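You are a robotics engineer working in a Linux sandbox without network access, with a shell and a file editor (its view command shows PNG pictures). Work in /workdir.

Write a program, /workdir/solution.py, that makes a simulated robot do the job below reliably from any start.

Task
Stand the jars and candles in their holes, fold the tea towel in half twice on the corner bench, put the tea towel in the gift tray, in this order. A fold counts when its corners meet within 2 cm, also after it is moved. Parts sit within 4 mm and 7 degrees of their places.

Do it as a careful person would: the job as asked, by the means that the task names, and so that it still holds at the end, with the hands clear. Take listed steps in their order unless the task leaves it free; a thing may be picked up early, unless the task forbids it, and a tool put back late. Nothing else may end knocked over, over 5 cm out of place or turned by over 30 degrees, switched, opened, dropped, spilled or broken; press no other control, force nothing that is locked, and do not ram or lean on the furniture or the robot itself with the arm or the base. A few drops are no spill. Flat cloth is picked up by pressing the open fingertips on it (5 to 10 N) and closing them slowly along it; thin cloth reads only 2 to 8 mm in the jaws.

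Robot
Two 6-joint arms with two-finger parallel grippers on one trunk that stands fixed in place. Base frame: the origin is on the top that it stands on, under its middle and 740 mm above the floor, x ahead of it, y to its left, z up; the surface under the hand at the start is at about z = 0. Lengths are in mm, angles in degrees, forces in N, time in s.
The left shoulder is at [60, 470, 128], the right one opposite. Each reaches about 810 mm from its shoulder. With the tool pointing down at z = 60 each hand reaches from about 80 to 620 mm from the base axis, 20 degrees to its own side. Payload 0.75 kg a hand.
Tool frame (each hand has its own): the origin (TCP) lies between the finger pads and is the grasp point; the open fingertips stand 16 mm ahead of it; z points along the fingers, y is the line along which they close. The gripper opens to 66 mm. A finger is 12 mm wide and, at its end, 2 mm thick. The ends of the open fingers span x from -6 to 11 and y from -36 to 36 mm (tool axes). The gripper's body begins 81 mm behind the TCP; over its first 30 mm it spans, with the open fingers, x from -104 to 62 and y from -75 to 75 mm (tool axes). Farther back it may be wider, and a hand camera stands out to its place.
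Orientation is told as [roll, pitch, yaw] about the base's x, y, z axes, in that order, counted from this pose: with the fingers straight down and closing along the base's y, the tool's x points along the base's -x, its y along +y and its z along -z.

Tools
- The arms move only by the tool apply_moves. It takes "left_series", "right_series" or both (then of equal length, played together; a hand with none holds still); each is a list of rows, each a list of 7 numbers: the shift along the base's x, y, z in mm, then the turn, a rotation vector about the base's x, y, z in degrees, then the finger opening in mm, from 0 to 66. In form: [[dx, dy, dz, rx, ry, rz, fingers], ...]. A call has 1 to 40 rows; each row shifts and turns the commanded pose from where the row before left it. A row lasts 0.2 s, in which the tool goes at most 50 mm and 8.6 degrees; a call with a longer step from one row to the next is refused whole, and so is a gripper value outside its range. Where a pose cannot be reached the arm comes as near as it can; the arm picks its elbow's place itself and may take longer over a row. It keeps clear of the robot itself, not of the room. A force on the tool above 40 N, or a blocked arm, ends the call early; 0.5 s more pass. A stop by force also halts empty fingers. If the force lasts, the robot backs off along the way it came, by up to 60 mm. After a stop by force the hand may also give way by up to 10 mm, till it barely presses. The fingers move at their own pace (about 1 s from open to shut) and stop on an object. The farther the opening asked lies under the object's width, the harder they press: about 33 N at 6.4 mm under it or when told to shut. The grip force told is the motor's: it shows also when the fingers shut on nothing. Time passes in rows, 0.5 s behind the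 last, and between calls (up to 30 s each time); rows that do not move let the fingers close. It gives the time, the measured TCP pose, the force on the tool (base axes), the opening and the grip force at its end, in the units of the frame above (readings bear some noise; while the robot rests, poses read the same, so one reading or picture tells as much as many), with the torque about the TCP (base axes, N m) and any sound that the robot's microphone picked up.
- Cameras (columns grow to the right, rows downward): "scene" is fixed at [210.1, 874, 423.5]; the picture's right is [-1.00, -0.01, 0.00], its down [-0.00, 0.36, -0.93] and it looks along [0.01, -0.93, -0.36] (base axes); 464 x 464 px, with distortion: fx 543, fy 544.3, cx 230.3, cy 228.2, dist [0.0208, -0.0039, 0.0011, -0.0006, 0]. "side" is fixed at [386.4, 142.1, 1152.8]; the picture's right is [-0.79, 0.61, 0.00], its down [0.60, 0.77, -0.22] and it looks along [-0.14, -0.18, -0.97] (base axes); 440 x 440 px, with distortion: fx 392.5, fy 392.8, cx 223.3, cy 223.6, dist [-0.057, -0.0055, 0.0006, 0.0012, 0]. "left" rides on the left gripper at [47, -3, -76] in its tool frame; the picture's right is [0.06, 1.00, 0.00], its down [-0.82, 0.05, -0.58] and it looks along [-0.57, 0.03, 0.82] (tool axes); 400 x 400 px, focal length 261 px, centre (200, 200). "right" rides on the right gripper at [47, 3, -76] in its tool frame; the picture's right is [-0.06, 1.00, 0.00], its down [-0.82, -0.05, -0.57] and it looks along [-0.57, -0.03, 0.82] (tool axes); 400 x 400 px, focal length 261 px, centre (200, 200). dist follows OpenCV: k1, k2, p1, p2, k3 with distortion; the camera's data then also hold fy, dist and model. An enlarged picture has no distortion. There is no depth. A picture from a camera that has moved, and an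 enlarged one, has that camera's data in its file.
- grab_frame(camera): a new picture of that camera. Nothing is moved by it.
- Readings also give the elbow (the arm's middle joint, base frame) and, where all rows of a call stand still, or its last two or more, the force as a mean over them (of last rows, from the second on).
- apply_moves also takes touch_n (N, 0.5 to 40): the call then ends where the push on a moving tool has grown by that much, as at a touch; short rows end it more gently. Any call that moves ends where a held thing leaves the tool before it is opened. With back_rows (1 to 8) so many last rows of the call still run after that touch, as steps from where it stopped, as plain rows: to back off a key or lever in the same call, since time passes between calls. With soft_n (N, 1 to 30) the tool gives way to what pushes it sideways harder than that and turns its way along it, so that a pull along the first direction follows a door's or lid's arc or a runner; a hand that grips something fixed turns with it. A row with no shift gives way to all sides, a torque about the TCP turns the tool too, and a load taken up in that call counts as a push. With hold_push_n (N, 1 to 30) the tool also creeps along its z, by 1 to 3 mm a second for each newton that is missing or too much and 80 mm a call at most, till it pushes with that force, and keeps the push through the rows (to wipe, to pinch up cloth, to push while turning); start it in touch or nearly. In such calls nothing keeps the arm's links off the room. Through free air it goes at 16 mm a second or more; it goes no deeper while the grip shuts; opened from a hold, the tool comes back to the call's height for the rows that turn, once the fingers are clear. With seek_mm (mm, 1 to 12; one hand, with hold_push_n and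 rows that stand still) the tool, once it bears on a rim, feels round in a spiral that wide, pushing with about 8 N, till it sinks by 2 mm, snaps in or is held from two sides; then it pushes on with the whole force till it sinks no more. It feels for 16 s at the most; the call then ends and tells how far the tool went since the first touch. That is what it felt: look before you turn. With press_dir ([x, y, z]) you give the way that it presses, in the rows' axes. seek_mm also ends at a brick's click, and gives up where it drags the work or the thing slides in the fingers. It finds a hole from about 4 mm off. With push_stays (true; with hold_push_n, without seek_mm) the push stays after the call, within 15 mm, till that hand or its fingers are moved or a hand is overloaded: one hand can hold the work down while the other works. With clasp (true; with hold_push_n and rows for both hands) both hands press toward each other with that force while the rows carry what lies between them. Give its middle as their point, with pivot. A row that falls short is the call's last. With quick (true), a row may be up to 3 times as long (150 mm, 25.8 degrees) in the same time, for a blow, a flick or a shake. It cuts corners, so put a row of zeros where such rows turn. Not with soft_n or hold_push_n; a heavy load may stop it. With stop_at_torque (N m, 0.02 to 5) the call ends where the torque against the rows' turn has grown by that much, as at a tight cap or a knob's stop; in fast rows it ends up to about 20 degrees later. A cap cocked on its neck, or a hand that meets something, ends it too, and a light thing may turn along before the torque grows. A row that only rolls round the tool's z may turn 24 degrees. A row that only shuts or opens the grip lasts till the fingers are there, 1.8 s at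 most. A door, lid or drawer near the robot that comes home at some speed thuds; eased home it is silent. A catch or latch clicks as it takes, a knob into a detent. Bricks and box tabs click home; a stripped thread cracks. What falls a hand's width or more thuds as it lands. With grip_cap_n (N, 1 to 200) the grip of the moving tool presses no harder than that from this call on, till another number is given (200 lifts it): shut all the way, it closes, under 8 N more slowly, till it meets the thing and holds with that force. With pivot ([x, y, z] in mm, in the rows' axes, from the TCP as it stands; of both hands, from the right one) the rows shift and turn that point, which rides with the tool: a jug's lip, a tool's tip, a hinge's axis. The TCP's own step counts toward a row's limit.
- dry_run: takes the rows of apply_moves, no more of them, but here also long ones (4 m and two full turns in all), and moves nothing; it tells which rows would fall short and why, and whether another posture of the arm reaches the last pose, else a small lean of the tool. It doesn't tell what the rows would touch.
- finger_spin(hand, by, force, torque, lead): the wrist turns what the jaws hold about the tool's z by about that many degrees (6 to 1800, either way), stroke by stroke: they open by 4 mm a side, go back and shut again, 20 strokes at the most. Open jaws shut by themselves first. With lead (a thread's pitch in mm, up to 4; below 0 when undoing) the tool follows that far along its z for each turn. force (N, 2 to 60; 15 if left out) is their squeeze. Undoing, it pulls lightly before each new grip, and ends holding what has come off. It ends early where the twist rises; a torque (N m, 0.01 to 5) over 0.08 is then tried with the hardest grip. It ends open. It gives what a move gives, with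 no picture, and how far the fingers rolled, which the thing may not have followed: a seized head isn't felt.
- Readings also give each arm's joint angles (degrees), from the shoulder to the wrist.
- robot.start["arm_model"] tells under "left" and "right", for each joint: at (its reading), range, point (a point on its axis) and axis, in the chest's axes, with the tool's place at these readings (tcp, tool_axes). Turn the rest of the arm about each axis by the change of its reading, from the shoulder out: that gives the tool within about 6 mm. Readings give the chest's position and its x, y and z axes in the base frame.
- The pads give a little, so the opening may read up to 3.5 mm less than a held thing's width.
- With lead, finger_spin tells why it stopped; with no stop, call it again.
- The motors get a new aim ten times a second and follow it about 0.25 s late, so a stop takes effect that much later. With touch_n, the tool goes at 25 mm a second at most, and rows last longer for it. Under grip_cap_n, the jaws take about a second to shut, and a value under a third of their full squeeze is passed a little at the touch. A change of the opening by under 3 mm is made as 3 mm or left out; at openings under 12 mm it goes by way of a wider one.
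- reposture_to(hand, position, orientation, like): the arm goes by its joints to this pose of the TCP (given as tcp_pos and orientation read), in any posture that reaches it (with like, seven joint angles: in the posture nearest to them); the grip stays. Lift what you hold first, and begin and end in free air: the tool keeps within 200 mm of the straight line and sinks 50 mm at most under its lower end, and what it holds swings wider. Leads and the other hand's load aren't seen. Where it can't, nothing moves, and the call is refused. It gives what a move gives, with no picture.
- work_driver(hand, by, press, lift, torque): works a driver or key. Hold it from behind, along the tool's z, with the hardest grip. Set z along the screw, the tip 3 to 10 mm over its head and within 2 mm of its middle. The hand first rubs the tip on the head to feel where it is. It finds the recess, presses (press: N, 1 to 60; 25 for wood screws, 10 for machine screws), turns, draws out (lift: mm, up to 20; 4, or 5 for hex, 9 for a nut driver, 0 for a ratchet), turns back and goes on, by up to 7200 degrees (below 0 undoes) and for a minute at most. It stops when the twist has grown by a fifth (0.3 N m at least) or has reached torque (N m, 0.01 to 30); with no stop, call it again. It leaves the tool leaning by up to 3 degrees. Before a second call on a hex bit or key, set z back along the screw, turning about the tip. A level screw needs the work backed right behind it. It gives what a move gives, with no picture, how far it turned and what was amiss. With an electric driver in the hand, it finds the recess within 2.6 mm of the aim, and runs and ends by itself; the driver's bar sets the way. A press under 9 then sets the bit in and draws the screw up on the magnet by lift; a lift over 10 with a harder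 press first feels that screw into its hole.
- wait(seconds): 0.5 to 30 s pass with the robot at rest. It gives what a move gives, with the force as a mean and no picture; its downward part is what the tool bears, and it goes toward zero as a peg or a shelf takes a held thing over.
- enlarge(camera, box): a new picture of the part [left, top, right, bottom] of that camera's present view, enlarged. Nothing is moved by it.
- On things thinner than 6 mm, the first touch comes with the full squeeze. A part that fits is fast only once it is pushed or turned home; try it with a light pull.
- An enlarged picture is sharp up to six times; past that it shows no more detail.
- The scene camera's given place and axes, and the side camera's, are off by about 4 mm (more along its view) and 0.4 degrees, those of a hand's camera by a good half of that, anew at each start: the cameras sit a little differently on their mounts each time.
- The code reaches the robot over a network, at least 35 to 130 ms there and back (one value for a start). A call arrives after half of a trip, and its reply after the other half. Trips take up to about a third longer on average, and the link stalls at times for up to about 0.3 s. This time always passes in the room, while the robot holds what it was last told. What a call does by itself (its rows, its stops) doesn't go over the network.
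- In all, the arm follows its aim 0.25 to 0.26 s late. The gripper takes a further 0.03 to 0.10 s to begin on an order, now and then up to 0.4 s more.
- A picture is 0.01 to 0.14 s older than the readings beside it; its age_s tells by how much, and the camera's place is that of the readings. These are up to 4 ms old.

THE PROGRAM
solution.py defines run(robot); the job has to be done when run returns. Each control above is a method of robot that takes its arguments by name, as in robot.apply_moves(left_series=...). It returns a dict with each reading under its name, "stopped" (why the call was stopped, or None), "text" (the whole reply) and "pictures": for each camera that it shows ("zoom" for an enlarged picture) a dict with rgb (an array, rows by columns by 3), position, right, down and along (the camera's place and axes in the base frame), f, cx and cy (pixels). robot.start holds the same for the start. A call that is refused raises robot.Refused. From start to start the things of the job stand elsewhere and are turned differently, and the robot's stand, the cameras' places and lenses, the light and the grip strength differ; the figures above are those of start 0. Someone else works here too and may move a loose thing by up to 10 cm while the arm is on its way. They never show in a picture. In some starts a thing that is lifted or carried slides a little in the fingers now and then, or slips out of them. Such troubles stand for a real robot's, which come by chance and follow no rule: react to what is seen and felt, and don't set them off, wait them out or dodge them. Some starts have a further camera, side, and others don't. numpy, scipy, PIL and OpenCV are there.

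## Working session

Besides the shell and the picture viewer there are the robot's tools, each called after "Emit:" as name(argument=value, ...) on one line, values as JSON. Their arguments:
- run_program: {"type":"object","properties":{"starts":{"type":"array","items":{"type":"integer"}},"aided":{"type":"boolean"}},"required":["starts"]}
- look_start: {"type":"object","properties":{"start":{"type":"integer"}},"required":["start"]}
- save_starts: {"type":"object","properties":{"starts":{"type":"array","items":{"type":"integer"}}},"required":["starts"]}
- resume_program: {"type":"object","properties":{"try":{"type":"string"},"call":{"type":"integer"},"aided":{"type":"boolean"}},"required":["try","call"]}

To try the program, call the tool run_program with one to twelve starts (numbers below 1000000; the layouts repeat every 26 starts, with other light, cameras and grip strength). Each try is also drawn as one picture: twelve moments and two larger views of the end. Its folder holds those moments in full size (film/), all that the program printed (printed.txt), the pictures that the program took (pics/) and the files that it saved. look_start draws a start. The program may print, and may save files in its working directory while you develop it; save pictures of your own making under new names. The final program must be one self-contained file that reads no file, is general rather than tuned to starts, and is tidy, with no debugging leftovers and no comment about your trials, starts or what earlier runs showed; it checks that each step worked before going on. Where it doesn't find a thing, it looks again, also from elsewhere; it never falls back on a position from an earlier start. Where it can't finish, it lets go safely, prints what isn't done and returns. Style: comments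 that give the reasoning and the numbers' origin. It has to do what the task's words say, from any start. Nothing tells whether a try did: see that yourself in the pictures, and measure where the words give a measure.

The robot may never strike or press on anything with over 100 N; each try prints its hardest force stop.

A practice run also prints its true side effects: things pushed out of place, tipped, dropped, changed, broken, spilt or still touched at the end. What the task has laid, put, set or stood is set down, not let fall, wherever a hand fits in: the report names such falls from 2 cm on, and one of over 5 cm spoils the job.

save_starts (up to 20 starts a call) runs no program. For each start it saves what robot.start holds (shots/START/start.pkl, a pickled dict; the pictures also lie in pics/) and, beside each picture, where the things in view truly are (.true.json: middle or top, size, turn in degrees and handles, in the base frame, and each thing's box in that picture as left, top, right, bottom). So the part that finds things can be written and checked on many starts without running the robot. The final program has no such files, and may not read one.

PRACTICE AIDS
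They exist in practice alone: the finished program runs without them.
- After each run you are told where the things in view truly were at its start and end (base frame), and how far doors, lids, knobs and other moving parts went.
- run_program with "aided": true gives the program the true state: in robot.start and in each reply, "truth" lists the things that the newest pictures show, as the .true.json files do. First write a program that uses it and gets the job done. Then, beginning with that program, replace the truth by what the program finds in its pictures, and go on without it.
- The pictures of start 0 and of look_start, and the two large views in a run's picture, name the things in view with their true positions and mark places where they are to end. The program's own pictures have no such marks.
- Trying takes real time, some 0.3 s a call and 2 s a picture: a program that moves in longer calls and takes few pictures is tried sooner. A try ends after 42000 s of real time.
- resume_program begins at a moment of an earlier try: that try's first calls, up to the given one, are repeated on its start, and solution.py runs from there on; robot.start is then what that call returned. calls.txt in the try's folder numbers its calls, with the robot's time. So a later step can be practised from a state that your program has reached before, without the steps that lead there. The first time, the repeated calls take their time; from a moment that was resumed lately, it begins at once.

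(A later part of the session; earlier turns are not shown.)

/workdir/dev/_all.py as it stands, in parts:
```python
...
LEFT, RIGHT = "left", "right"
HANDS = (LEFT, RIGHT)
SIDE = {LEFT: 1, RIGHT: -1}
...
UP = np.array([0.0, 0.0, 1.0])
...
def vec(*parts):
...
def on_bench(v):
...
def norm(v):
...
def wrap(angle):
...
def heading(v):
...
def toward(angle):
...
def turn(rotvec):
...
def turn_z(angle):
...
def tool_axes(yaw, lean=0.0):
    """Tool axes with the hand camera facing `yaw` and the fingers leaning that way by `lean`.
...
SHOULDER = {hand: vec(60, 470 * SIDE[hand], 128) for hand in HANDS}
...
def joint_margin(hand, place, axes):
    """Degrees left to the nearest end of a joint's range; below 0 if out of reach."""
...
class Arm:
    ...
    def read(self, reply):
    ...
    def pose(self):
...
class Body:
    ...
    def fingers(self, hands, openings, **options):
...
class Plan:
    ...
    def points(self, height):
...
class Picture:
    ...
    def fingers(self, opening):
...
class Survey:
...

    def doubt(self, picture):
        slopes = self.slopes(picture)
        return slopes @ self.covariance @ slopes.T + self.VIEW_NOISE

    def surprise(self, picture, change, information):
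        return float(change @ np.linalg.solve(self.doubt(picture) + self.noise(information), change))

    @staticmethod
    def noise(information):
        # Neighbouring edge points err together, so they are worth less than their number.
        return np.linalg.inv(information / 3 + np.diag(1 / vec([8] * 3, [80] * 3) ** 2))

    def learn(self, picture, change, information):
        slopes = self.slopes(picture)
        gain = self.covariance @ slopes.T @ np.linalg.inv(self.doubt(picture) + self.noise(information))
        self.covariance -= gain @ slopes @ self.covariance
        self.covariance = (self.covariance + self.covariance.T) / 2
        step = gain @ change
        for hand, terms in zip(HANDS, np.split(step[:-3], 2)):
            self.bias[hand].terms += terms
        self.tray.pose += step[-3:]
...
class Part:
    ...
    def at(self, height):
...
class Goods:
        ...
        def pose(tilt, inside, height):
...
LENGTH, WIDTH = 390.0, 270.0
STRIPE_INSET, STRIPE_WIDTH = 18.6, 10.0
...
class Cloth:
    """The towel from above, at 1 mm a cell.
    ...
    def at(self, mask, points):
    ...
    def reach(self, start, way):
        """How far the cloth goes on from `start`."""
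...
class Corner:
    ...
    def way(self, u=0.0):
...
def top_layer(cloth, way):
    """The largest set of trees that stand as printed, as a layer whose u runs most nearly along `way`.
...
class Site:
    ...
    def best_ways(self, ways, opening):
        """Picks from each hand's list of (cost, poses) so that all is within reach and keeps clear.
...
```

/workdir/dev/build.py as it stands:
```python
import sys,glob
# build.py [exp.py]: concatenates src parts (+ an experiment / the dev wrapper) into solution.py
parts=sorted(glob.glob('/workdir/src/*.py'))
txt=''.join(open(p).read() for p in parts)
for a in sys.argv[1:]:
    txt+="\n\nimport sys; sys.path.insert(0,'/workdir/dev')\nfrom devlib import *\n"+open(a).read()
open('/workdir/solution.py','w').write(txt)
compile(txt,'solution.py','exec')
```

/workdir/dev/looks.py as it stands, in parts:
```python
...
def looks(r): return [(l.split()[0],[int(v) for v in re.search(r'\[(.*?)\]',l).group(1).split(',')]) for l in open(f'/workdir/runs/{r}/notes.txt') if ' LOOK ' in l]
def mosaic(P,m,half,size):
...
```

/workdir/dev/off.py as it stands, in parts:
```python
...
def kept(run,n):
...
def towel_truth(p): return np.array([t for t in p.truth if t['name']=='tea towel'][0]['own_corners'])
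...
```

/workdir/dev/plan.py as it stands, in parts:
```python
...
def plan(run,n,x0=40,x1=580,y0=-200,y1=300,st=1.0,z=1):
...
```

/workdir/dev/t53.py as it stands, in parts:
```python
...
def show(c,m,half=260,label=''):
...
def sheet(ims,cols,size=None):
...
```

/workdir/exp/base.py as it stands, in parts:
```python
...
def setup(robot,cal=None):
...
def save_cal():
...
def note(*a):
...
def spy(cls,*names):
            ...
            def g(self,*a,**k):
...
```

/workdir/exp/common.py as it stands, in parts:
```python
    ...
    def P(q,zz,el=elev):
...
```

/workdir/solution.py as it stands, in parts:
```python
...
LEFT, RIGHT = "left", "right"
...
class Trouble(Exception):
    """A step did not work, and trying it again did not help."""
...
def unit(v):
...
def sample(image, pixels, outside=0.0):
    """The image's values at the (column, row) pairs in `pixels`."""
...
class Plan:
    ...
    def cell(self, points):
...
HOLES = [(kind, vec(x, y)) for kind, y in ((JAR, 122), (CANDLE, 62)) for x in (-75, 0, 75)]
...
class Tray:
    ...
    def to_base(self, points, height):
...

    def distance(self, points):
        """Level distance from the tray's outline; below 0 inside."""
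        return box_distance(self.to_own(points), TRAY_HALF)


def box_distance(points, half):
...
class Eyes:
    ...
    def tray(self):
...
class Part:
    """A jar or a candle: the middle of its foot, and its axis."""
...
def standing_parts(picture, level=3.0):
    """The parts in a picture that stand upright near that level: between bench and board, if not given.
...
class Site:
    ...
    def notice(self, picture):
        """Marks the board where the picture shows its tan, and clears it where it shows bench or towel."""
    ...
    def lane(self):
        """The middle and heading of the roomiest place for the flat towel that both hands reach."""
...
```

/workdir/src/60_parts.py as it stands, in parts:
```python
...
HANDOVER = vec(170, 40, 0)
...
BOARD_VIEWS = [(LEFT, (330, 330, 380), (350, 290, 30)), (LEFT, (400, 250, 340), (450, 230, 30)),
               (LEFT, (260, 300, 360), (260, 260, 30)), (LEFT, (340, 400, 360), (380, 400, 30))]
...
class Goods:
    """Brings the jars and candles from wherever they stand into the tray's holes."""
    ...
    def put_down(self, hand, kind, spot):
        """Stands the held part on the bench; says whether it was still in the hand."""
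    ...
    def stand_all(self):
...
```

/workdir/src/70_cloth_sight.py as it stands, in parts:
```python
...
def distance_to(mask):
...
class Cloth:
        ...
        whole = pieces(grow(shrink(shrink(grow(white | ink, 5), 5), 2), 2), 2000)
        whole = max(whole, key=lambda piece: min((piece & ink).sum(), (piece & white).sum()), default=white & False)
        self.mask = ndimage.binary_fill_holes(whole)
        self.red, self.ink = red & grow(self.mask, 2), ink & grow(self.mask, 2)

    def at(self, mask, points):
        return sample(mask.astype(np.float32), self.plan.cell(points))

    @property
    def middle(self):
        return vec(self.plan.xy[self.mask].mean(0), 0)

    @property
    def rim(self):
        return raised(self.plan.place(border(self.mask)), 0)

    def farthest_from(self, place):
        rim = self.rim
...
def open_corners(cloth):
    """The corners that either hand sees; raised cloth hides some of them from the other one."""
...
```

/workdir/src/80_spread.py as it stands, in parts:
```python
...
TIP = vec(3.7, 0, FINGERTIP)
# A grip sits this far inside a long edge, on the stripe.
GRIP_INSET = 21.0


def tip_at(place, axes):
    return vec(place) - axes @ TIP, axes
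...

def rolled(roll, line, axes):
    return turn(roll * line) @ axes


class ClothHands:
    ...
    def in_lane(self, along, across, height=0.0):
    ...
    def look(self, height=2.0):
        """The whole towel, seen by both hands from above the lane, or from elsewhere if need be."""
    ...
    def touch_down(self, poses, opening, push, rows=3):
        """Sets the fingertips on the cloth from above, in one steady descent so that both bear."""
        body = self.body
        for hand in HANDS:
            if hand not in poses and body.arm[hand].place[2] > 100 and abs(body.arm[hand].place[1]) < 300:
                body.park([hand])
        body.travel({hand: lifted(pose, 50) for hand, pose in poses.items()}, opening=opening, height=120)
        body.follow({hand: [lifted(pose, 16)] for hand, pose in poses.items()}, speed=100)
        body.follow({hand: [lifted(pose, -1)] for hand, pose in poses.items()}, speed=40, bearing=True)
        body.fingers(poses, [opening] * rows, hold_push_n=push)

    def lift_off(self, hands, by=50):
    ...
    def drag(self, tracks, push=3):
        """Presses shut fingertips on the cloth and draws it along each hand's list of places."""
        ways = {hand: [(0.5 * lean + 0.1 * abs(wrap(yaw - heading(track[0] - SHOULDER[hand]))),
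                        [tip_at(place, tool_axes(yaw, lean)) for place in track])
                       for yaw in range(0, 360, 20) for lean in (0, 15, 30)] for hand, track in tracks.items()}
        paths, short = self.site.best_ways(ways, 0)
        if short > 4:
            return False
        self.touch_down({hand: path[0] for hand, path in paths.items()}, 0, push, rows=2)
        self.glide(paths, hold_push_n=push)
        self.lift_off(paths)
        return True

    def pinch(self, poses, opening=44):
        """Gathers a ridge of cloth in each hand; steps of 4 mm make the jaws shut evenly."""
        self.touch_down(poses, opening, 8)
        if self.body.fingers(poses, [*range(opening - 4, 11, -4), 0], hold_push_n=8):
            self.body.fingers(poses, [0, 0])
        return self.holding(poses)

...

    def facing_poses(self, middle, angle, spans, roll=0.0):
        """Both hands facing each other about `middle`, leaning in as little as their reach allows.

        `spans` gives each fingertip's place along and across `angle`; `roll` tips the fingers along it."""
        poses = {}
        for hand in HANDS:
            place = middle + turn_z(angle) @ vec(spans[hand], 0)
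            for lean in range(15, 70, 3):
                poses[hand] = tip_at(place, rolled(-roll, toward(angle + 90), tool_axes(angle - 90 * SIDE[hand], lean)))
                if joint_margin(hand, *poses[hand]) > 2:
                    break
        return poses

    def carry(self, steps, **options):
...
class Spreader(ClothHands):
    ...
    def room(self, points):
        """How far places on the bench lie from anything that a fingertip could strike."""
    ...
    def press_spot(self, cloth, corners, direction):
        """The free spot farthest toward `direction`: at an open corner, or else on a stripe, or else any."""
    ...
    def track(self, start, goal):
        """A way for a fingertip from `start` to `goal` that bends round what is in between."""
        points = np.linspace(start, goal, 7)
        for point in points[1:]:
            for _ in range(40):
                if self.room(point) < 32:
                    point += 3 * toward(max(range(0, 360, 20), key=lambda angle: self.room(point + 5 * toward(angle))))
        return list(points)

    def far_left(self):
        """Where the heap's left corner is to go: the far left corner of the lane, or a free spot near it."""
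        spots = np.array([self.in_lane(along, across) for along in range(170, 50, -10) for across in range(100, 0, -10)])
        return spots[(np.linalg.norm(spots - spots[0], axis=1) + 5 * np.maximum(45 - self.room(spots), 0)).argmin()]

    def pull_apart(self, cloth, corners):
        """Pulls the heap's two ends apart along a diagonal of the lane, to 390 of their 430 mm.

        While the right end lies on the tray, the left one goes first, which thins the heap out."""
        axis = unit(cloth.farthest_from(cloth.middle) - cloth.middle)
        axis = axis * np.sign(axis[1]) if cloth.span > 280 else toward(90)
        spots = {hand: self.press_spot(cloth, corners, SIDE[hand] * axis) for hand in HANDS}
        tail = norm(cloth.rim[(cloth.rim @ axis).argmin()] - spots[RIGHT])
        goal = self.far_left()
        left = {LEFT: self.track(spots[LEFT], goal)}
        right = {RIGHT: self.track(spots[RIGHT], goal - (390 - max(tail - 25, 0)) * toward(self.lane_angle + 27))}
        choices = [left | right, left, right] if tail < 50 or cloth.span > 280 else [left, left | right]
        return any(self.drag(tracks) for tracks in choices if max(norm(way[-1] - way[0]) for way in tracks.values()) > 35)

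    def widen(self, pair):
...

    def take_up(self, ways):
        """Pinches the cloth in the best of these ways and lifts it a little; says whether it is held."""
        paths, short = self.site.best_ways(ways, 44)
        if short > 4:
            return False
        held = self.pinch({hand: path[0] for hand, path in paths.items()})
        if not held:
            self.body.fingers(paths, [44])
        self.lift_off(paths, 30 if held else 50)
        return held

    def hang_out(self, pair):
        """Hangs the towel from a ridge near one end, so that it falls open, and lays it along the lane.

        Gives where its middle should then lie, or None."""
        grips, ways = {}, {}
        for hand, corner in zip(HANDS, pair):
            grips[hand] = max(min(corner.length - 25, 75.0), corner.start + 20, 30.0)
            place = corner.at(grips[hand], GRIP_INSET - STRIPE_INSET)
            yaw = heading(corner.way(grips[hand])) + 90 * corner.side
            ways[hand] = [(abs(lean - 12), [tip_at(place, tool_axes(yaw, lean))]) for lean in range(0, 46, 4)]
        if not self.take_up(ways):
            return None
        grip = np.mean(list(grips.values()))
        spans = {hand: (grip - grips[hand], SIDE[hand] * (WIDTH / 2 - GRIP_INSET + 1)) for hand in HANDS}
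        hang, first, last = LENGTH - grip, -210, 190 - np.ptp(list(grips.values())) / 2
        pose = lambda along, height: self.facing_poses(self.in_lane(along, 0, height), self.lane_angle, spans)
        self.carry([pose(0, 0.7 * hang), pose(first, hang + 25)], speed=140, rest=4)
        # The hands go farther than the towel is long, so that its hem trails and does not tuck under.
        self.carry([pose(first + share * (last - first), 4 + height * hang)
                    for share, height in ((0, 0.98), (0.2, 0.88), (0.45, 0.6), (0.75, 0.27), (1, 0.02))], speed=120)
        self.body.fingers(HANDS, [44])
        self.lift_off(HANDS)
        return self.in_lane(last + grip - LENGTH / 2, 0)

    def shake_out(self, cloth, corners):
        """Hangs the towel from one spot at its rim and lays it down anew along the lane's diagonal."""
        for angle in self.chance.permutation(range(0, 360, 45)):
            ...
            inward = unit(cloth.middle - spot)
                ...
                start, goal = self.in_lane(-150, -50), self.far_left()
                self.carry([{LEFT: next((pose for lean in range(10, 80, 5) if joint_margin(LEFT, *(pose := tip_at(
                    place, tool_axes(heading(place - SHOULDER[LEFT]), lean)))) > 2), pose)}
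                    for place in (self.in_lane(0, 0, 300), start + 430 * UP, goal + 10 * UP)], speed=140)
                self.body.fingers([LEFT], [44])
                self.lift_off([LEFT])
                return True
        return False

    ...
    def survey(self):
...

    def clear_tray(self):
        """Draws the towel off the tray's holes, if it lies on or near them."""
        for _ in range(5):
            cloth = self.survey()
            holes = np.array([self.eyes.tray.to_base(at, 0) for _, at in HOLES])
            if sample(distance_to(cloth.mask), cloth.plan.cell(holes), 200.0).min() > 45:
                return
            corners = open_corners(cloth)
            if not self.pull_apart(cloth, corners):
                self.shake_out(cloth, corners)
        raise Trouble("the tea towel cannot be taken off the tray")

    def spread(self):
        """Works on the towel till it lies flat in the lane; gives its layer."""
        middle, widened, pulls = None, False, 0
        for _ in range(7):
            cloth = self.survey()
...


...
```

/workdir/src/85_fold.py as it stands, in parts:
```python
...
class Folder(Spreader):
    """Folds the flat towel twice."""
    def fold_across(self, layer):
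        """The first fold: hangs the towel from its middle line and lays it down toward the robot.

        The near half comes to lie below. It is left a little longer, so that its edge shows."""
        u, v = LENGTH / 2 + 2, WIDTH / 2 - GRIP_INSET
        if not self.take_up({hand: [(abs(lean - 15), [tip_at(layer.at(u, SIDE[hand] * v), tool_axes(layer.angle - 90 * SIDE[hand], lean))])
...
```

```bash
cd /workdir; python3 - <<'EOF'
s=open('src/80_spread.py').read()
def rep(a,b):
    global s
    assert a in s,a
    s=s.replace(a,b)
a=s.index('    def pinch(self'); b=s.index('    def facing_poses')
s=s[:a]+'''    def pinch(self, poses, push):
        """Gathers a ridge of cloth in each hand; steps of 4 mm make the jaws shut evenly."""
        self.touch_down(poses, PINCH, push)
        if self.body.fingers(poses, [*range(PINCH - 4, 11, -4), 0], hold_push_n=push):
            self.body.fingers(poses, [0, 0])

    def empty(self, hands):
        """Those of the hands that hold no cloth: a doubled layer reads 2 mm or more."""
        return [hand for hand in hands if self.body.arm[hand].opening < 1.3]

    def take_up(self, ways, again=2):
        """Pinches the cloth in the best of these ways and lifts it a little; gives the poses, or None.

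        A pinch comes up empty where only one fingertip bears, so it is tried again, tilted either way."""
        paths, short = self.site.best_ways(ways, PINCH)
        if short > 4:
            return None
        poses = {hand: path[0] for hand, path in paths.items()}
        self.pinch(poses, 8)
        for tilt in (0.8, -0.8)[:again]:
            if empty := self.empty(poses):
                self.let_go(empty)
                self.pinch({hand: (poses[hand][0], poses[hand][1] @ turn([tilt, 0, 0])) for hand in empty}, 10)
        if self.empty(poses):
            self.let_go(list(poses))
            return None
        self.lift_off(poses, 30)
        return poses

    def let_go(self, hands):
        self.body.fingers(hands, [PINCH])
        self.lift_off(hands)

    @staticmethod
    def edge_grips(edge, inward):
        """Ways to pinch up a ridge that ends at this place of a long edge: best on the stripe."""
        return [(abs(lean - 12) + 3 * deeper, [tip_at(edge + (GRIP_INSET + deeper) * inward, tool_axes(heading(inward), lean))])
                for lean in range(-12, 46, 6) for deeper in (0, 7, 14, 21)]

'''+s[b:]
a=s.index('    def take_up(self, ways):'); b=s.index('    def hang_out')
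s=s[:a]+s[b:]
rep('''GRIP_INSET = 21.0
''','''GRIP_INSET = 21.0
# This opening gathers the top layer alone.
PINCH = 44
''')
rep('''            place = corner.at(grips[hand], GRIP_INSET - STRIPE_INSET)
            yaw = heading(corner.way(grips[hand])) + 90 * corner.side
            ways[hand] = [(abs(lean - 12), [tip_at(place, tool_axes(yaw, lean))]) for lean in range(0, 46, 4)]
        if not self.take_up(ways):
            return None
        grip = np.mean(list(grips.values()))
        spans = {hand: (grip - grips[hand], SIDE[hand] * (WIDTH / 2 - GRIP_INSET + 1)) for hand in HANDS}
''','''            edges[hand] = corner.at(grips[hand], -STRIPE_INSET)
            ways[hand] = self.edge_grips(edges[hand], corner.side * np.cross(UP, corner.way(grips[hand])))
        if not (poses := self.take_up(ways)):
            return None
        grip = np.mean(list(grips.values()))
        spans = {hand: (grip - grips[hand], self.held_span(hand, poses[hand], edges[hand])) for hand in HANDS}
''')
rep("grips, ways = {}, {}","grips, edges, ways = {}, {}, {}")
rep('''    def facing_poses(''','''    @staticmethod
    def held_span(hand, pose, edge):
        """How far beside the towel's middle line a hand has to stay for the ridge to be just taut."""
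        return SIDE[hand] * (WIDTH / 2 + 1 - norm(on_bench(pose[0] + pose[1] @ TIP - edge)))

    def facing_poses(''')
rep('''        self.body.fingers(HANDS, [44])
        self.lift_off(HANDS)
        return self.in_lane(''','''        self.let_go(HANDS)
        return self.in_lane(''')
rep('''                self.carry([{LEFT: next((pose for lean in range(10, 80, 5) if joint_margin(LEFT, *(pose := tip_at(
                    place, tool_axes(heading(place - SHOULDER[LEFT]), lean)))) > 2), pose)}
                    for place in (self.in_lane(0, 0, 300), start + 430 * UP, goal + 10 * UP)], speed=140)
                self.body.fingers([LEFT], [44])
                self.lift_off([LEFT])
''','''                self.carry([{LEFT: reaching(LEFT, place, heading(place - SHOULDER[LEFT]))}
                            for place in (self.in_lane(0, 0, 300), start + 430 * UP, goal + 10 * UP)], speed=140)
                self.let_go([LEFT])
''')
rep('''        poses = {}
        for hand in HANDS:
            place = middle + turn_z(angle) @ vec(spans[hand], 0)
            for lean in range(15, 70, 3):
                poses[hand] = tip_at(place, rolled(-roll, toward(angle + 90), tool_axes(angle - 90 * SIDE[hand], lean)))
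                if joint_margin(hand, *poses[hand]) > 2:
                    break
        return poses
''','''        return {hand: reaching(hand, middle + turn_z(angle) @ vec(spans[hand], 0), angle - 90 * SIDE[hand],
                               turn(-roll * toward(angle + 90))) for hand in HANDS}
''')
rep('''def rolled(roll, line, axes):
    return turn(roll * line) @ axes
''','''def reaching(hand, place, yaw, turned=np.eye(3)):
    """The fingertips at `place`, leaning toward `yaw` by 15 degrees or as much more as the reach needs."""
    poses = [tip_at(place, turned @ tool_axes(yaw, lean)) for lean in range(15, 75, 3)]
    return max(poses, key=lambda pose: min(joint_margin(hand, *pose), 2))
''')
rep('''        points = np.linspace(start, goal, 7)
        for point in points[1:]:
            for _ in range(40):
                if self.room(point) < 32:
                    point += 3 * toward(max(range(0, 360, 20), key=lambda angle: self.room(point + 5 * toward(angle))))
        return list(points)
''','''        points, ways = np.linspace(start, goal, 13), np.array([toward(angle) for angle in range(0, 360, 20)])
        for _ in range(60):
            points[1:-1] += (points[:-2] + points[2:] - 2 * points[1:-1]) / 4
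            for point in points[1:]:
                if (lack := 36 - self.room(point)) > 0:
                    point += lack * ways[self.room(point + 5 * ways).argmax()]
        return list(points)
''')
rep("for across in range(100, 0, -10)])","for across in range(110, 0, -5)])")
rep("5 * np.maximum(45 - self.room(spots), 0)","5 * np.maximum(36 - self.room(spots), 0)")
rep("axis = axis * np.sign(axis[1]) if","axis = axis * np.sign(axis @ toward(50)) if")
rep('''            if hand not in poses and body.arm[hand].place[2] > 100 and''','''            if hand not in poses and body.arm[hand].asked_opening > 0 and body.arm[hand].place[2] > 100 and''')
rep("body.arm[hand].asked_opening > 0 and ","")
rep("ways = {hand: [(0.5 * lean + 0.1 * abs(wrap(yaw - heading(track[0] - SHOULDER[hand]))),\n                        [tip_at(place, tool_axes(yaw, lean)) for place in track])\n                       for yaw in range(0, 360, 20)","ways = {hand: [(0.5 * lean + 0.1 * abs(wrap(yaw - heading(track[0] - SHOULDER[hand]))),\n                        [tip_at(place, tool_axes(yaw, lean)) for place in track])\n                       for yaw in range(0, 360, 30)")
open('src/80_spread.py','w').write(s)
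s=open('src/85_fold.py').read()
a=s.index('        u, v = LENGTH'); b=s.index('        pose = lambda')
s=s[:a]+'''        u = LENGTH / 2 + 2
        edges = {hand: layer.at(u, SIDE[hand] * WIDTH / 2) for hand in HANDS}
        poses = self.take_up({hand: self.edge_grips(edges[hand], -SIDE[hand] * layer.v) for hand in HANDS}, again=0)
        if not poses:
            return False
        spans = {hand: (0, self.held_span(hand, poses[hand], edges[hand])) for hand in HANDS}
'''+s[b:]
open('src/85_fold.py','w').write(s)
EOF
cd dev; cat > t62.py <<'EOF'
from looks import *
def measure(c,free):
    t=top_layer(c,-free); out=[]
    for s in (1,-1):
        end=np.median([c.reach(t.at(20,s*v),-t.u)-20 for v in range(90,126,5)])
        side=np.median([c.reach(t.at(u,s*115),s*t.v)-20 for u in range(15,50,5)])
        crease=np.median([c.reach(t.at(170,s*v),t.u)+170 for v in range(90,126,5)])
        out.append((end,side,crease))
    return t,np.round(out,1)
if __name__=='__main__':
  ims=[]
  for r in ('087_start5','087_start12'):
    call,ns=looks(r)[-1]; P=[kept(r,n) for n in ns]; C=np.array(towel_truth(P[-1]))
    for h in HANDS:
        c=Cloth(P,4,favoured=h); t,m=measure(c,toward(0)); print(r,h,len(t.own),m.tolist(),'misfit',np.abs(t.misfit).max().round(1))
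        ims.append(mosaic([p for p in P if p.hand==h],c.middle,170,500)); ims.append(cv2.resize(show(c,c.middle,170),(500,500)))
    for i in range(4): print(i,np.round([(C[i]-t.origin)@t.u,(C[i]-t.origin)@t.v,C[i][2]],1))
  sheet(ims,4,420)
EOF
python3 t62.py
```

```text
087_start5 left 9 [[-2.0, 18.0, 195.8], [1.2, 1.5, 196.5]] misfit 1.8
087_start5 right 9 [[-1.8, 17.5, 197.2], [1.8, 1.0, 197.2]] misfit 1.5
0 [  -7.7 -135.8    1. ]
1 [  -2. -119.    1.]
2 [ 18.3 156.4   1. ]
3 [ -5.6 135.4   1. ]
087_start12 left 9 [[-1.0, 2.5, 195.0], [-1.0, 1.0, 198.0]] misfit 1.0
087_start12 right 9 [[0.0, 3.5, 195.2], [-0.5, 4.0, 197.5]] misfit 0.9
0 [  -2.8 -133.6    1. ]
1 [  20.2 -114.7    1. ]
2 [ -3.1 144.4   1. ]
3 [ -2.1 138.4  12. ]
```

View /workdir/viz/a.png

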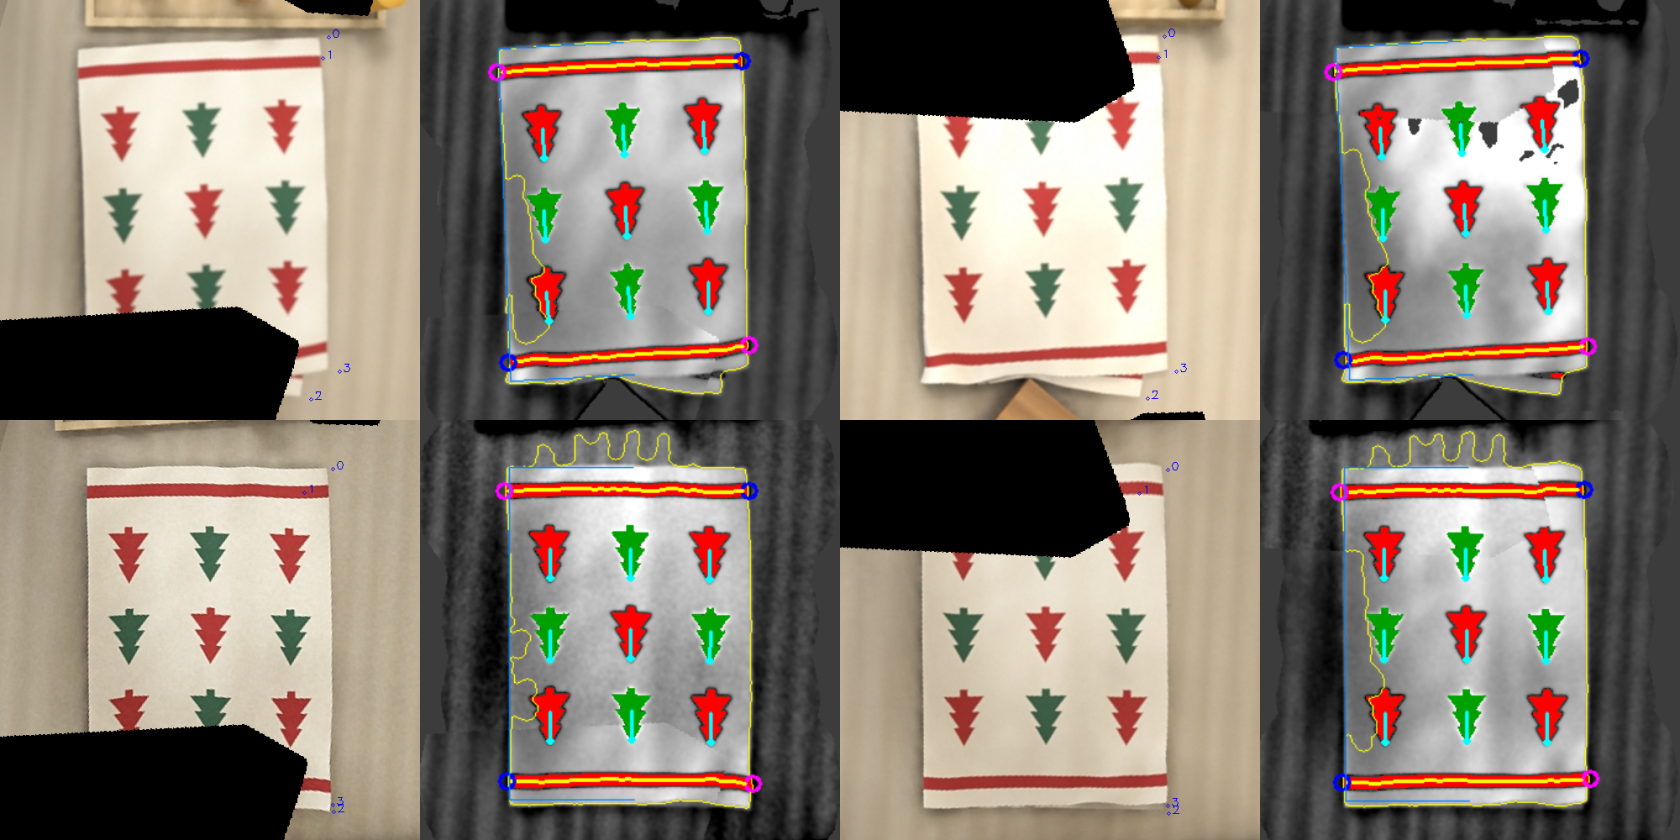

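```bash
cd /workdir; cat src/60_parts.py; sed -n '/^class Part/,/^def /p' src/55_parts_sight.py | head -50; grep -n "^def \|^class " src/55_parts_sight.py src/30_picture.py src/40_tray.py
```

```text
# ---------------------------------------------------------------- standing the jars and candles in their holes

# Neither arm reaches both the board and the tray, so the left hand stands each part on the bench
# near the robot, where the right hand takes it over.
HANDOVER = vec(170, 40, 0)
# The TCP's height over a part's foot: the pads lie on the jar's shoulder and the candle's upper third.
GRIP_HEIGHT = {JAR: 39.0, CANDLE: 44.0}
PAD = vec(3.0, 0, 0)
CARRY_HEIGHT = 165.0
# The hand, its camera's place and what it looks at, in the search for parts.
BOARD_VIEWS = [(LEFT, (330, 330, 380), (350, 290, 30)), (LEFT, (400, 250, 340), (450, 230, 30)),
               (LEFT, (260, 300, 360), (260, 260, 30)), (LEFT, (340, 400, 360), (380, 400, 30))]
STRAY_VIEWS = [(LEFT, (200, 130, 360), (190, 30, 30)), (LEFT, (320, 170, 360), (380, 70, 30)),
               (RIGHT, (220, -230, 360), (220, -160, 30)), (RIGHT, (370, -250, 340), (430, -150, 30)),
               (RIGHT, (330, -450, 360), (370, -480, 30))]


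def finger_clearance(place, axes, opening, others):
    """The least gap between the open fingers and other parts; a finger thickens toward the hand."""
    gaps = [99.0]
    for part in others:
        height = np.clip(part.at(part.height)[2] + 4 - (place[2] - FINGERTIP), 0, 80)
        own = (vec(part.foot[:2], place[2]) - place) @ axes - PAD
        half = vec(7 + 0.33 * height, 1.5 + 0.23 * height)
        gaps.append(box_distance(vec(own[0], abs(own[1]) - opening / 2 - half[1]), half) - part.radius)
    return min(gaps)


def roomiest_yaw(hand, place, opening, others):
    """The yaw for working at `place` from above that is within reach and clears `others`, and its score."""
    def score(yaw):
        margin = min(joint_margin(hand, place + rise * UP, tool_axes(yaw)) for rise in (0, 80))
        room = finger_clearance(place, tool_axes(yaw), opening, others)
        return 20 * min(margin - 3, 0) + 5 * min(room, 12) - 0.1 * abs(joints(hand, place, tool_axes(yaw))[5])

    yaw = max(range(0, 360, 10), key=score)
    return yaw, score(yaw)


def nearest(parts, kind, place, within):
    parts = [part for part in parts if part.kind == kind and norm((part.foot - place)[:2]) < within]
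    return min(parts, key=lambda part: norm((part.foot - place)[:2]), default=None)


class Goods:
    """Brings the jars and candles from wherever they stand into the tray's holes."""

    def __init__(self, body, eyes):
        self.body, self.eyes = body, eyes

    def view(self, hand, eye, target, roll=0):
        self.body.travel({hand: view_pose(hand, vec(eye), vec(target), roll)}, opening=66)
        return self.eyes.look(hand)

    def holds(self, hand, kind):
        return abs(self.body.arm[hand].opening - (2 * PART_RADIUS[kind] - 2)) < 4

    def in_hand(self, kind, picture):
        """The held part in tool axes; as it was gripped, if the picture does not tell."""
        return held_part(picture, kind, GRIP_HEIGHT[kind]) or Part(kind, PAD + GRIP_HEIGHT[kind] * UP, -UP)

    def pick(self, hand, part, others, level=3.0):
        """Takes a standing part, looking twice on the way down; says whether the hand holds it."""
        body, arm, kind = self.body, self.body.arm[hand], part.kind
        opening = 2 * part.radius + 20
        axes = tool_axes(roomiest_yaw(hand, part.at(GRIP_HEIGHT[kind]), opening, others)[0])
        body.travel({hand: (part.at(part.height + 60) - axes @ PAD, axes)}, opening=66)
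        for within, gap in ((25, 30), (6, None)):
            seen = standing_parts(self.eyes.look(hand), level)
            part = nearest(seen, kind, part.foot, within)
            if part is None or finger_clearance(part.at(GRIP_HEIGHT[kind]), axes, opening,
                                                [other for other in seen if other is not part]) < -4:
                return False
            if gap:
                body.move(hand, part.at(part.height + gap) - axes @ PAD, axes, speed=100)
        goal = part.at(GRIP_HEIGHT[kind]) - axes @ PAD
        body.fingers([hand], [opening])
        body.move(hand, goal, axes, speed=70)
        if arm.place[2] < goal[2] + 6:
            body.fingers([hand], [0])
        if not self.holds(hand, kind):
            body.fingers([hand], [opening])
        body.move(hand, goal + 75 * UP, axes, speed=110)
        return self.holds(hand, kind)

    def let_go(self, hand, kind):
        """Eases the arm's strain, so that the hand stays put as it opens, and draws it off upward."""
        arm = self.body.arm[hand]
        self.body.move(hand, arm.place - UP, bearing=True)
        self.body.fingers([hand], [2 * PART_RADIUS[kind] + 16])
        self.body.move(hand, arm.place + 70 * UP, speed=90)

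    def put_down(self, hand, kind, spot):
        """Stands the held part on the bench; says whether it was still in the hand."""
        body, arm = self.body, self.body.arm[hand]
        yaw = heading(spot - SHOULDER[hand])
        body.travel({hand: (spot + (GRIP_HEIGHT[kind] + 35) * UP, tool_axes(yaw))}, height=CARRY_HEIGHT)
        if not self.holds(hand, kind):
            return False
        held = self.in_hand(kind, self.eyes.look(hand))
        axes = upright_axes(held, yaw)
        for depth in (1, 5, 9):
            goal = spot - depth * UP - axes @ held.foot
            body.move(hand, goal, axes, speed=40, bearing=True)
            if arm.place[2] > goal[2] + 2 and arm.force[2] > 6:
                break
        self.let_go(hand, kind)
        return True

    def insert(self, kind, hole, others):
        """Stands the part that the right hand holds in a hole; says whether it went in.

        The hole leaves half a millimetre of play, less than the arm can hit. So the part goes in
        tilted: its low edge dips into the hole and is drawn against the wall, which centres it,
        and the part is then set upright about that edge. It tilts toward a finger, as the jaws
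        hold it stiffly that way."""
        body, eyes, arm, radius = self.body, self.eyes, self.body.arm[RIGHT], PART_RADIUS[kind]
        tilt, dip = 14.0, radius * np.sin(np.radians(14.0))
        held = Part(kind, PAD + GRIP_HEIGHT[kind] * UP, -UP)

        def pose(tilt, inside, height):
            upright, low = upright_axes(held, yaw), toward(yaw + side)
            axes = turn(tilt * np.cross(UP, low)) @ upright
            edge = eyes.tray.to_base(hole, TRAY_TOP + height) + (radius - inside) * low
            return edge - axes @ (held.foot + radius * low @ upright), axes

        def depth():
            return TRAY_TOP - (arm.place + arm.axes @ held.foot)[2]

        ways = []
        for yaw in range(0, 360, 10):
            for side in (90, -90):
                poses = pose(tilt, 4, 50), pose(tilt, 4, 0), pose(0, 0, TRAY_FLOOR - TRAY_TOP)
                margin = min(joint_margin(RIGHT, *at) for at in poses)
                room = min(finger_clearance(*at, 2 * radius + 16, others) for at in poses[1:])
                ways.append((20 * min(margin - 3, 0) + 5 * min(room, 15) - 0.1 * abs(joints(RIGHT, *poses[2])[5]),
                             yaw, side))
        _, yaw, side = max(ways)
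        body.travel({RIGHT: pose(tilt, 4, 50)}, height=CARRY_HEIGHT)
        for _ in range(4):
            for height in (14, None):
                if not self.holds(RIGHT, kind):
                    return False
                picture = eyes.look(RIGHT)
                eyes.survey.loosen_tray(2 if height else 0.5, 0.5)
                if not eyes.track_tray(picture, 25) and height:
                    return False
                held = self.in_hand(kind, picture)
                if height:
                    body.move(RIGHT, *pose(tilt, 4, height), speed=70)
            body.follow({RIGHT: [pose(tilt, 4, 5), pose(tilt, 4, -dip)]}, speed=25, bearing=True)
            body.follow({RIGHT: [pose(tilt, -2, -dip - 0.5), pose(tilt / 2, -2, -dip - 1), pose(0, -1, -dip - 3)]},
                        speed=12, bearing=True)
            if depth() > 1.5 or arm.force[2] < 8:
                body.move(RIGHT, *pose(0, 0, TRAY_FLOOR - TRAY_TOP - 2), speed=20, bearing=True, touch_n=8)
            if depth() > 10 and self.holds(RIGHT, kind):
                now = held_part(eyes.look(RIGHT), kind, GRIP_HEIGHT[kind])
                # The part's top tells whether it went down with the hand, or gave way in the fingers.
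                if now and norm(now.at(now.height) - held.at(held.height)) < 6:
                    self.let_go(RIGHT, kind)
                    return True
            body.move(RIGHT, arm.place + 25 * UP, speed=60)
            body.move(RIGHT, *pose(tilt, 4, 50), speed=80)
        return False

    def look_at_holes(self):
        """The parts that stand in holes, and the empty holes; finds the tray anew if it has been moved."""
        eyes = self.eyes
        for _ in range(3):
            middle = eyes.tray.to_base(vec(0, 90), TRAY_TOP)
            eye = middle - 30 * toward(heading(middle - SHOULDER[RIGHT])) + 290 * UP
            rows = [eyes.tray.to_base(at, 70) for _, at in HOLES]
            poses = [looking_at(RIGHT, eye, middle, facing) for facing in range(0, 360, 10)]
            pose = max(poses, key=lambda pose: 20 * min(joint_margin(RIGHT, *pose) - 3, 0)
                       + min(eyes.room_in_view(RIGHT, pose, rows), 40) - 0.1 * abs(joints(RIGHT, *pose)[5]))
            self.body.travel({RIGHT: pose}, opening=66)
            picture = eyes.look(RIGHT)
            eyes.survey.loosen_tray(4, 1.5)
            if eyes.track_tray(picture):
                parts = [Part(kind, eyes.tray.to_base(at, TRAY_FLOOR)) for kind, at in HOLES]
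                filled = [golden_top(picture, part) > 0.6 for part in parts]
                return ([part for part, full in zip(parts, filled) if full],
                        [hole for hole, full in zip(HOLES, filled) if not full])
            locate_tray(self.body, eyes)
        raise Trouble("the tray's holes are not to be seen")

    def find(self, kinds, views):
        """A part of one of these kinds that is not in a hole, and the parts around it."""
        for roll in (0, 70):
            for hand, eye, target in views:
                seen = standing_parts(self.view(hand, eye, target, roll))
                choices = [(part, [other for other in seen if other is not part]) for part in seen
                           if part.kind in kinds and self.eyes.tray.distance(part.foot) > 0]
                if choices:
                    return max(choices, key=lambda choice: roomiest_yaw(
                        hand, choice[0].at(GRIP_HEIGHT[choice[0].kind]), 2 * choice[0].radius + 20, choice[1])[1])
                if hand == RIGHT or target[1] < 150:
                    self.body.park([hand])
        raise Trouble("no further jar or candle is to be seen")

    def bring(self, part, others, hole, seated):
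        """Takes a part from where it stands into a hole; says whether that worked."""
        if part.foot[1] > 90:
            self.body.park([RIGHT])
            brought = self.pick(LEFT, part, others) and self.put_down(LEFT, part.kind, HANDOVER)
            if not brought:
                return False
            part, others = Part(part.kind, HANDOVER), []
        self.body.park([LEFT], opening=66)
        if not self.pick(RIGHT, part, others):
            return False
        if self.insert(part.kind, hole, seated):
            return True
        if self.holds(RIGHT, part.kind):
            self.put_down(RIGHT, part.kind, HANDOVER)
        return False

    def stand_all(self):
        tidy = True
        for _ in range(16):
            seated, empty = self.look_at_holes()
            if not empty:
                return
            # After a mishap a part may stand anywhere on the way, and must not be left in the way.
            part, others = self.find({kind for kind, _ in empty},
                                     BOARD_VIEWS + STRAY_VIEWS if tidy else STRAY_VIEWS + BOARD_VIEWS)
            tidy = self.bring(part, others, next(at for kind, at in empty if kind == part.kind), seated)
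        raise Trouble("not all jars and candles stand in their holes")


def upright_axes(held, yaw):
    """Tool axes that hold the part upright, however it has tilted in the fingers."""
    return tool_axes(yaw) @ turn_y(np.degrees(np.arctan2(held.axis[0], -held.axis[2])))
class Part:
    """A jar or a candle: the middle of its foot, and its axis."""

    def __init__(self, kind, foot, axis=UP):
        self.kind, self.foot, self.axis = kind, vec(foot), unit(axis)
        self.radius, self.height = PART_RADIUS[kind], PART_HEIGHT[kind]

    def at(self, height):
        return self.foot + height * self.axis

    def outline(self, eye, count=16, whole=False):
        """Points of the golden stretch's outline as seen from `eye`, with the ways along it and inward.

        Seen from above, a lid's skirt mirrors the bench and may not show as gold: it is left out."""
        low, high = (self.at(height) for height in GOLDEN[self.kind])
        radius = GOLDEN_RADIUS[self.kind]
        aside = np.cross(self.axis, np.cross(eye - low, self.axis))
        near, across = unit(aside), np.cross(self.axis, unit(aside))
        graze = np.arccos(min(radius / max(norm(aside), 1e-6), 0.999))
        shares = np.linspace(-0.94, 0.94, count)
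        points, along = [], []
        ends = [(low, -self.axis), (high, self.axis)]
        if self.kind == JAR and not whole and unit(eye - high) @ self.axis > 0.6:
            ends, shares = ends[1:], np.linspace(-0.97, 0.97, 2 * count)
        for middle, outward in ends:
            # Of an end whose face shows, the far rim is the outline; else it is the near rim.
            angles = np.pi + shares * (np.pi - graze) if (eye - middle) @ outward > 0 else shares * graze
            spokes = np.outer(np.cos(angles), near) + np.outer(np.sin(angles), across)
            points.append(middle + radius * spokes)
            along.append(np.cross(self.axis, spokes))
        for side in (1, -1):
            spoke = np.cos(graze) * near + side * np.sin(graze) * across
            heights = np.linspace(0.9, 0.1, count // 2 if self.kind == CANDLE else 1)
            points.append(low + radius * spoke + np.outer(heights, high - low))
            along.append(np.tile(self.axis, (len(heights), 1)))
        points = np.vstack(points)
        inward = (low + high) / 2 - points
        return points, np.vstack(along), inward / np.linalg.norm(inward, axis=1, keepdims=True)

    def mask(self, picture):
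        pixels = picture.lens.pixels(self.outline(picture.lens.place, whole=True)[0])
        mask = np.zeros(picture.free.shape, np.uint8)
        cv2.fillConvexPoly(mask, cv2.convexHull(np.round(np.nan_to_num(pixels)).astype(np.int32)), 1)
        return mask > 0


def fit_part(picture, changed, spread, spans, held=False):
src/55_parts_sight.py:12:class Part:
src/55_parts_sight.py:58:def fit_part(picture, changed, spread, spans, held=False):
src/55_parts_sight.py:78:def standing_parts(picture, level=3.0):
src/55_parts_sight.py:111:def outline_match(picture, gold, part):
src/55_parts_sight.py:121:def held_part(picture, kind, grip_height):
src/55_parts_sight.py:145:def golden_top(picture, part):
src/30_picture.py:5:def blur(image, sigma):
src/30_picture.py:9:def sample(image, pixels, outside=0.0):
src/30_picture.py:16:def disc(radius):
src/30_picture.py:20:def grow(mask, radius):
src/30_picture.py:24:def shrink(mask, radius):
src/30_picture.py:28:class Lens:
src/30_picture.py:53:class Plan:
src/30_picture.py:83:class Picture:
src/30_picture.py:148:def find_edges(image, pixels, normals, span, floor):
src/30_picture.py:159:def fit_edges(outline, measure, start, spread, spans):
src/30_picture.py:190:def camera_offset(picture):
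src/40_tray.py:13:def box_sides(middle, half, count):
src/40_tray.py:23:def circle(count):
src/40_tray.py:28:def raised(points, height):
src/40_tray.py:33:class Tray:
src/40_tray.py:50:def box_distance(points, half):
src/40_tray.py:55:def search_tray(picture):
src/40_tray.py:86:def fit_tray(picture, tray, spread, spans, start=np.zeros(6)):
src/40_tray.py:124:class Survey:
```

```bash
cd /workdir; python3 - <<'EOF'
s=open('src/80_spread.py').read()
def rep(a,b):
    global s
    assert a in s,a
    s=s.replace(a,b)
a=s.index('    def clear_tray'); b=s.index('    def spread(self)')
s=s[:a]+'''    def clear_tray(self):
        """Draws the towel off the tray's holes if it lies on or near them; gives it as last seen."""
        for _ in range(5):
            cloth = self.survey()
            holes = np.array([self.eyes.tray.to_base(at, 0) for _, at in HOLES])
            if cloth.distance(holes).min() > 42:
                return cloth
            corners = open_corners(cloth)
            nearest_hole = holes[cloth.distance(holes).argmin()]
            if not self.first_drag([
                    {LEFT: self.track(self.press_spot(cloth, corners, toward(90)), self.far_left())},
                    {RIGHT: self.track(self.press_spot(cloth, corners, unit(nearest_hole - cloth.middle)), self.in_lane(0, 10))}]):
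                self.shake_out(cloth, corners)
        raise Trouble("the tea towel cannot be taken off the tray")

'''+s[b:]
rep('''        choices = [left | right, left, right] if tail < 50 or cloth.span > 280 else [left, left | right]
        return any(self.drag(tracks) for tracks in choices if max(norm(way[-1] - way[0]) for way in tracks.values()) > 35)
''','''        return self.first_drag([left | right, left, right] if tail < 50 or cloth.span > 280 else [left, left | right])

    def first_drag(self, choices):
        """Makes the first of these drags that is within reach and long enough to change something."""
        return any(self.drag(tracks) for tracks in choices if max(norm(way[-1] - way[0]) for way in tracks.values()) > 35)
''')
open('src/80_spread.py','w').write(s)
s=open('src/70_cloth_sight.py').read()
rep('''    @property
    def middle(self):''','''    def distance(self, points):
        return sample(distance_to(self.mask), self.plan.cell(points), 200.0)

    @property
    def middle(self):''')
open('src/70_cloth_sight.py','w').write(s)
s=open('src/60_parts.py').read()
rep('''        self.body, self.eyes = body, eyes

    def view''','''        self.body, self.eyes = body, eyes
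        self.handover = HANDOVER

    def choose_handover(self, room):
        """The spot nearest to the usual one that both hands reach and where `room` leaves space for them."""
        spots = [vec(x, y, 0) for x in range(130, 281, 10) for y in range(-90, 91, 10)]
        spots = [spot for spot in spots if all(joint_margin(hand, spot + rise * UP, tool_axes(heading(spot - SHOULDER[hand]))) > 3
                                               for hand in HANDS for rise in (40, 130))]
        self.handover = max(zip(spots, room(np.array(spots))), key=lambda entry: 5 * min(entry[1], 55) - norm(entry[0] - HANDOVER))[0]

    def view''')
rep("self.put_down(LEFT, part.kind, HANDOVER)","self.put_down(LEFT, part.kind, self.handover)")
rep("Part(part.kind, HANDOVER)","Part(part.kind, self.handover)")
rep("self.put_down(RIGHT, part.kind, HANDOVER)","self.put_down(RIGHT, part.kind, self.handover)")
open('src/60_parts.py','w').write(s)
s=open('src/85_fold.py').read()
rep("u = LENGTH / 2 + 2","u = LENGTH / 2 + 6")
open('src/85_fold.py','w').write(s)
EOF
cat > exp/k3.py <<'EOF'
spy(ClothHands,'drag','pinch'); spy(Spreader,'hang_out','widen','shake_out'); spy(Folder,'fold_across'); spy(Goods,'pick','put_down','insert')
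def run(robot):
    setup(robot); t=Folder(b,e); g=Goods(b,e)
    p=g.view(*BOARD_VIEWS[0]); t.site.notice(p); t.site.loose_parts=standing_parts(p); t.lane_middle,t.lane_angle=t.site.lane()
    try:
        cloth=t.clear_tray(); g.choose_handover(lambda q:np.minimum(t.room(q),cloth.distance(q))); note('HANDOVER',g.handover)
        try: g.stand_all(); t.site.loose_parts=[]
        except Trouble as x: note('TROUBLE',x)
        save_cal(); pickle.dump(t.site.from_board,open('site.pkl','wb')); note('PARTS DONE')
        layer=t.spread(); note('FLAT',short(layer),t.lane_middle,t.lane_angle)
        t.fold_across(layer); t.look(4)
    except Trouble as x: note('TROUBLE',x); print(x)
EOF
python3 dev/build.py exp/base.py exp/k3.py && python3 -m pyflakes solution.py 2>/dev/null | head
```

```text
(no output)
```

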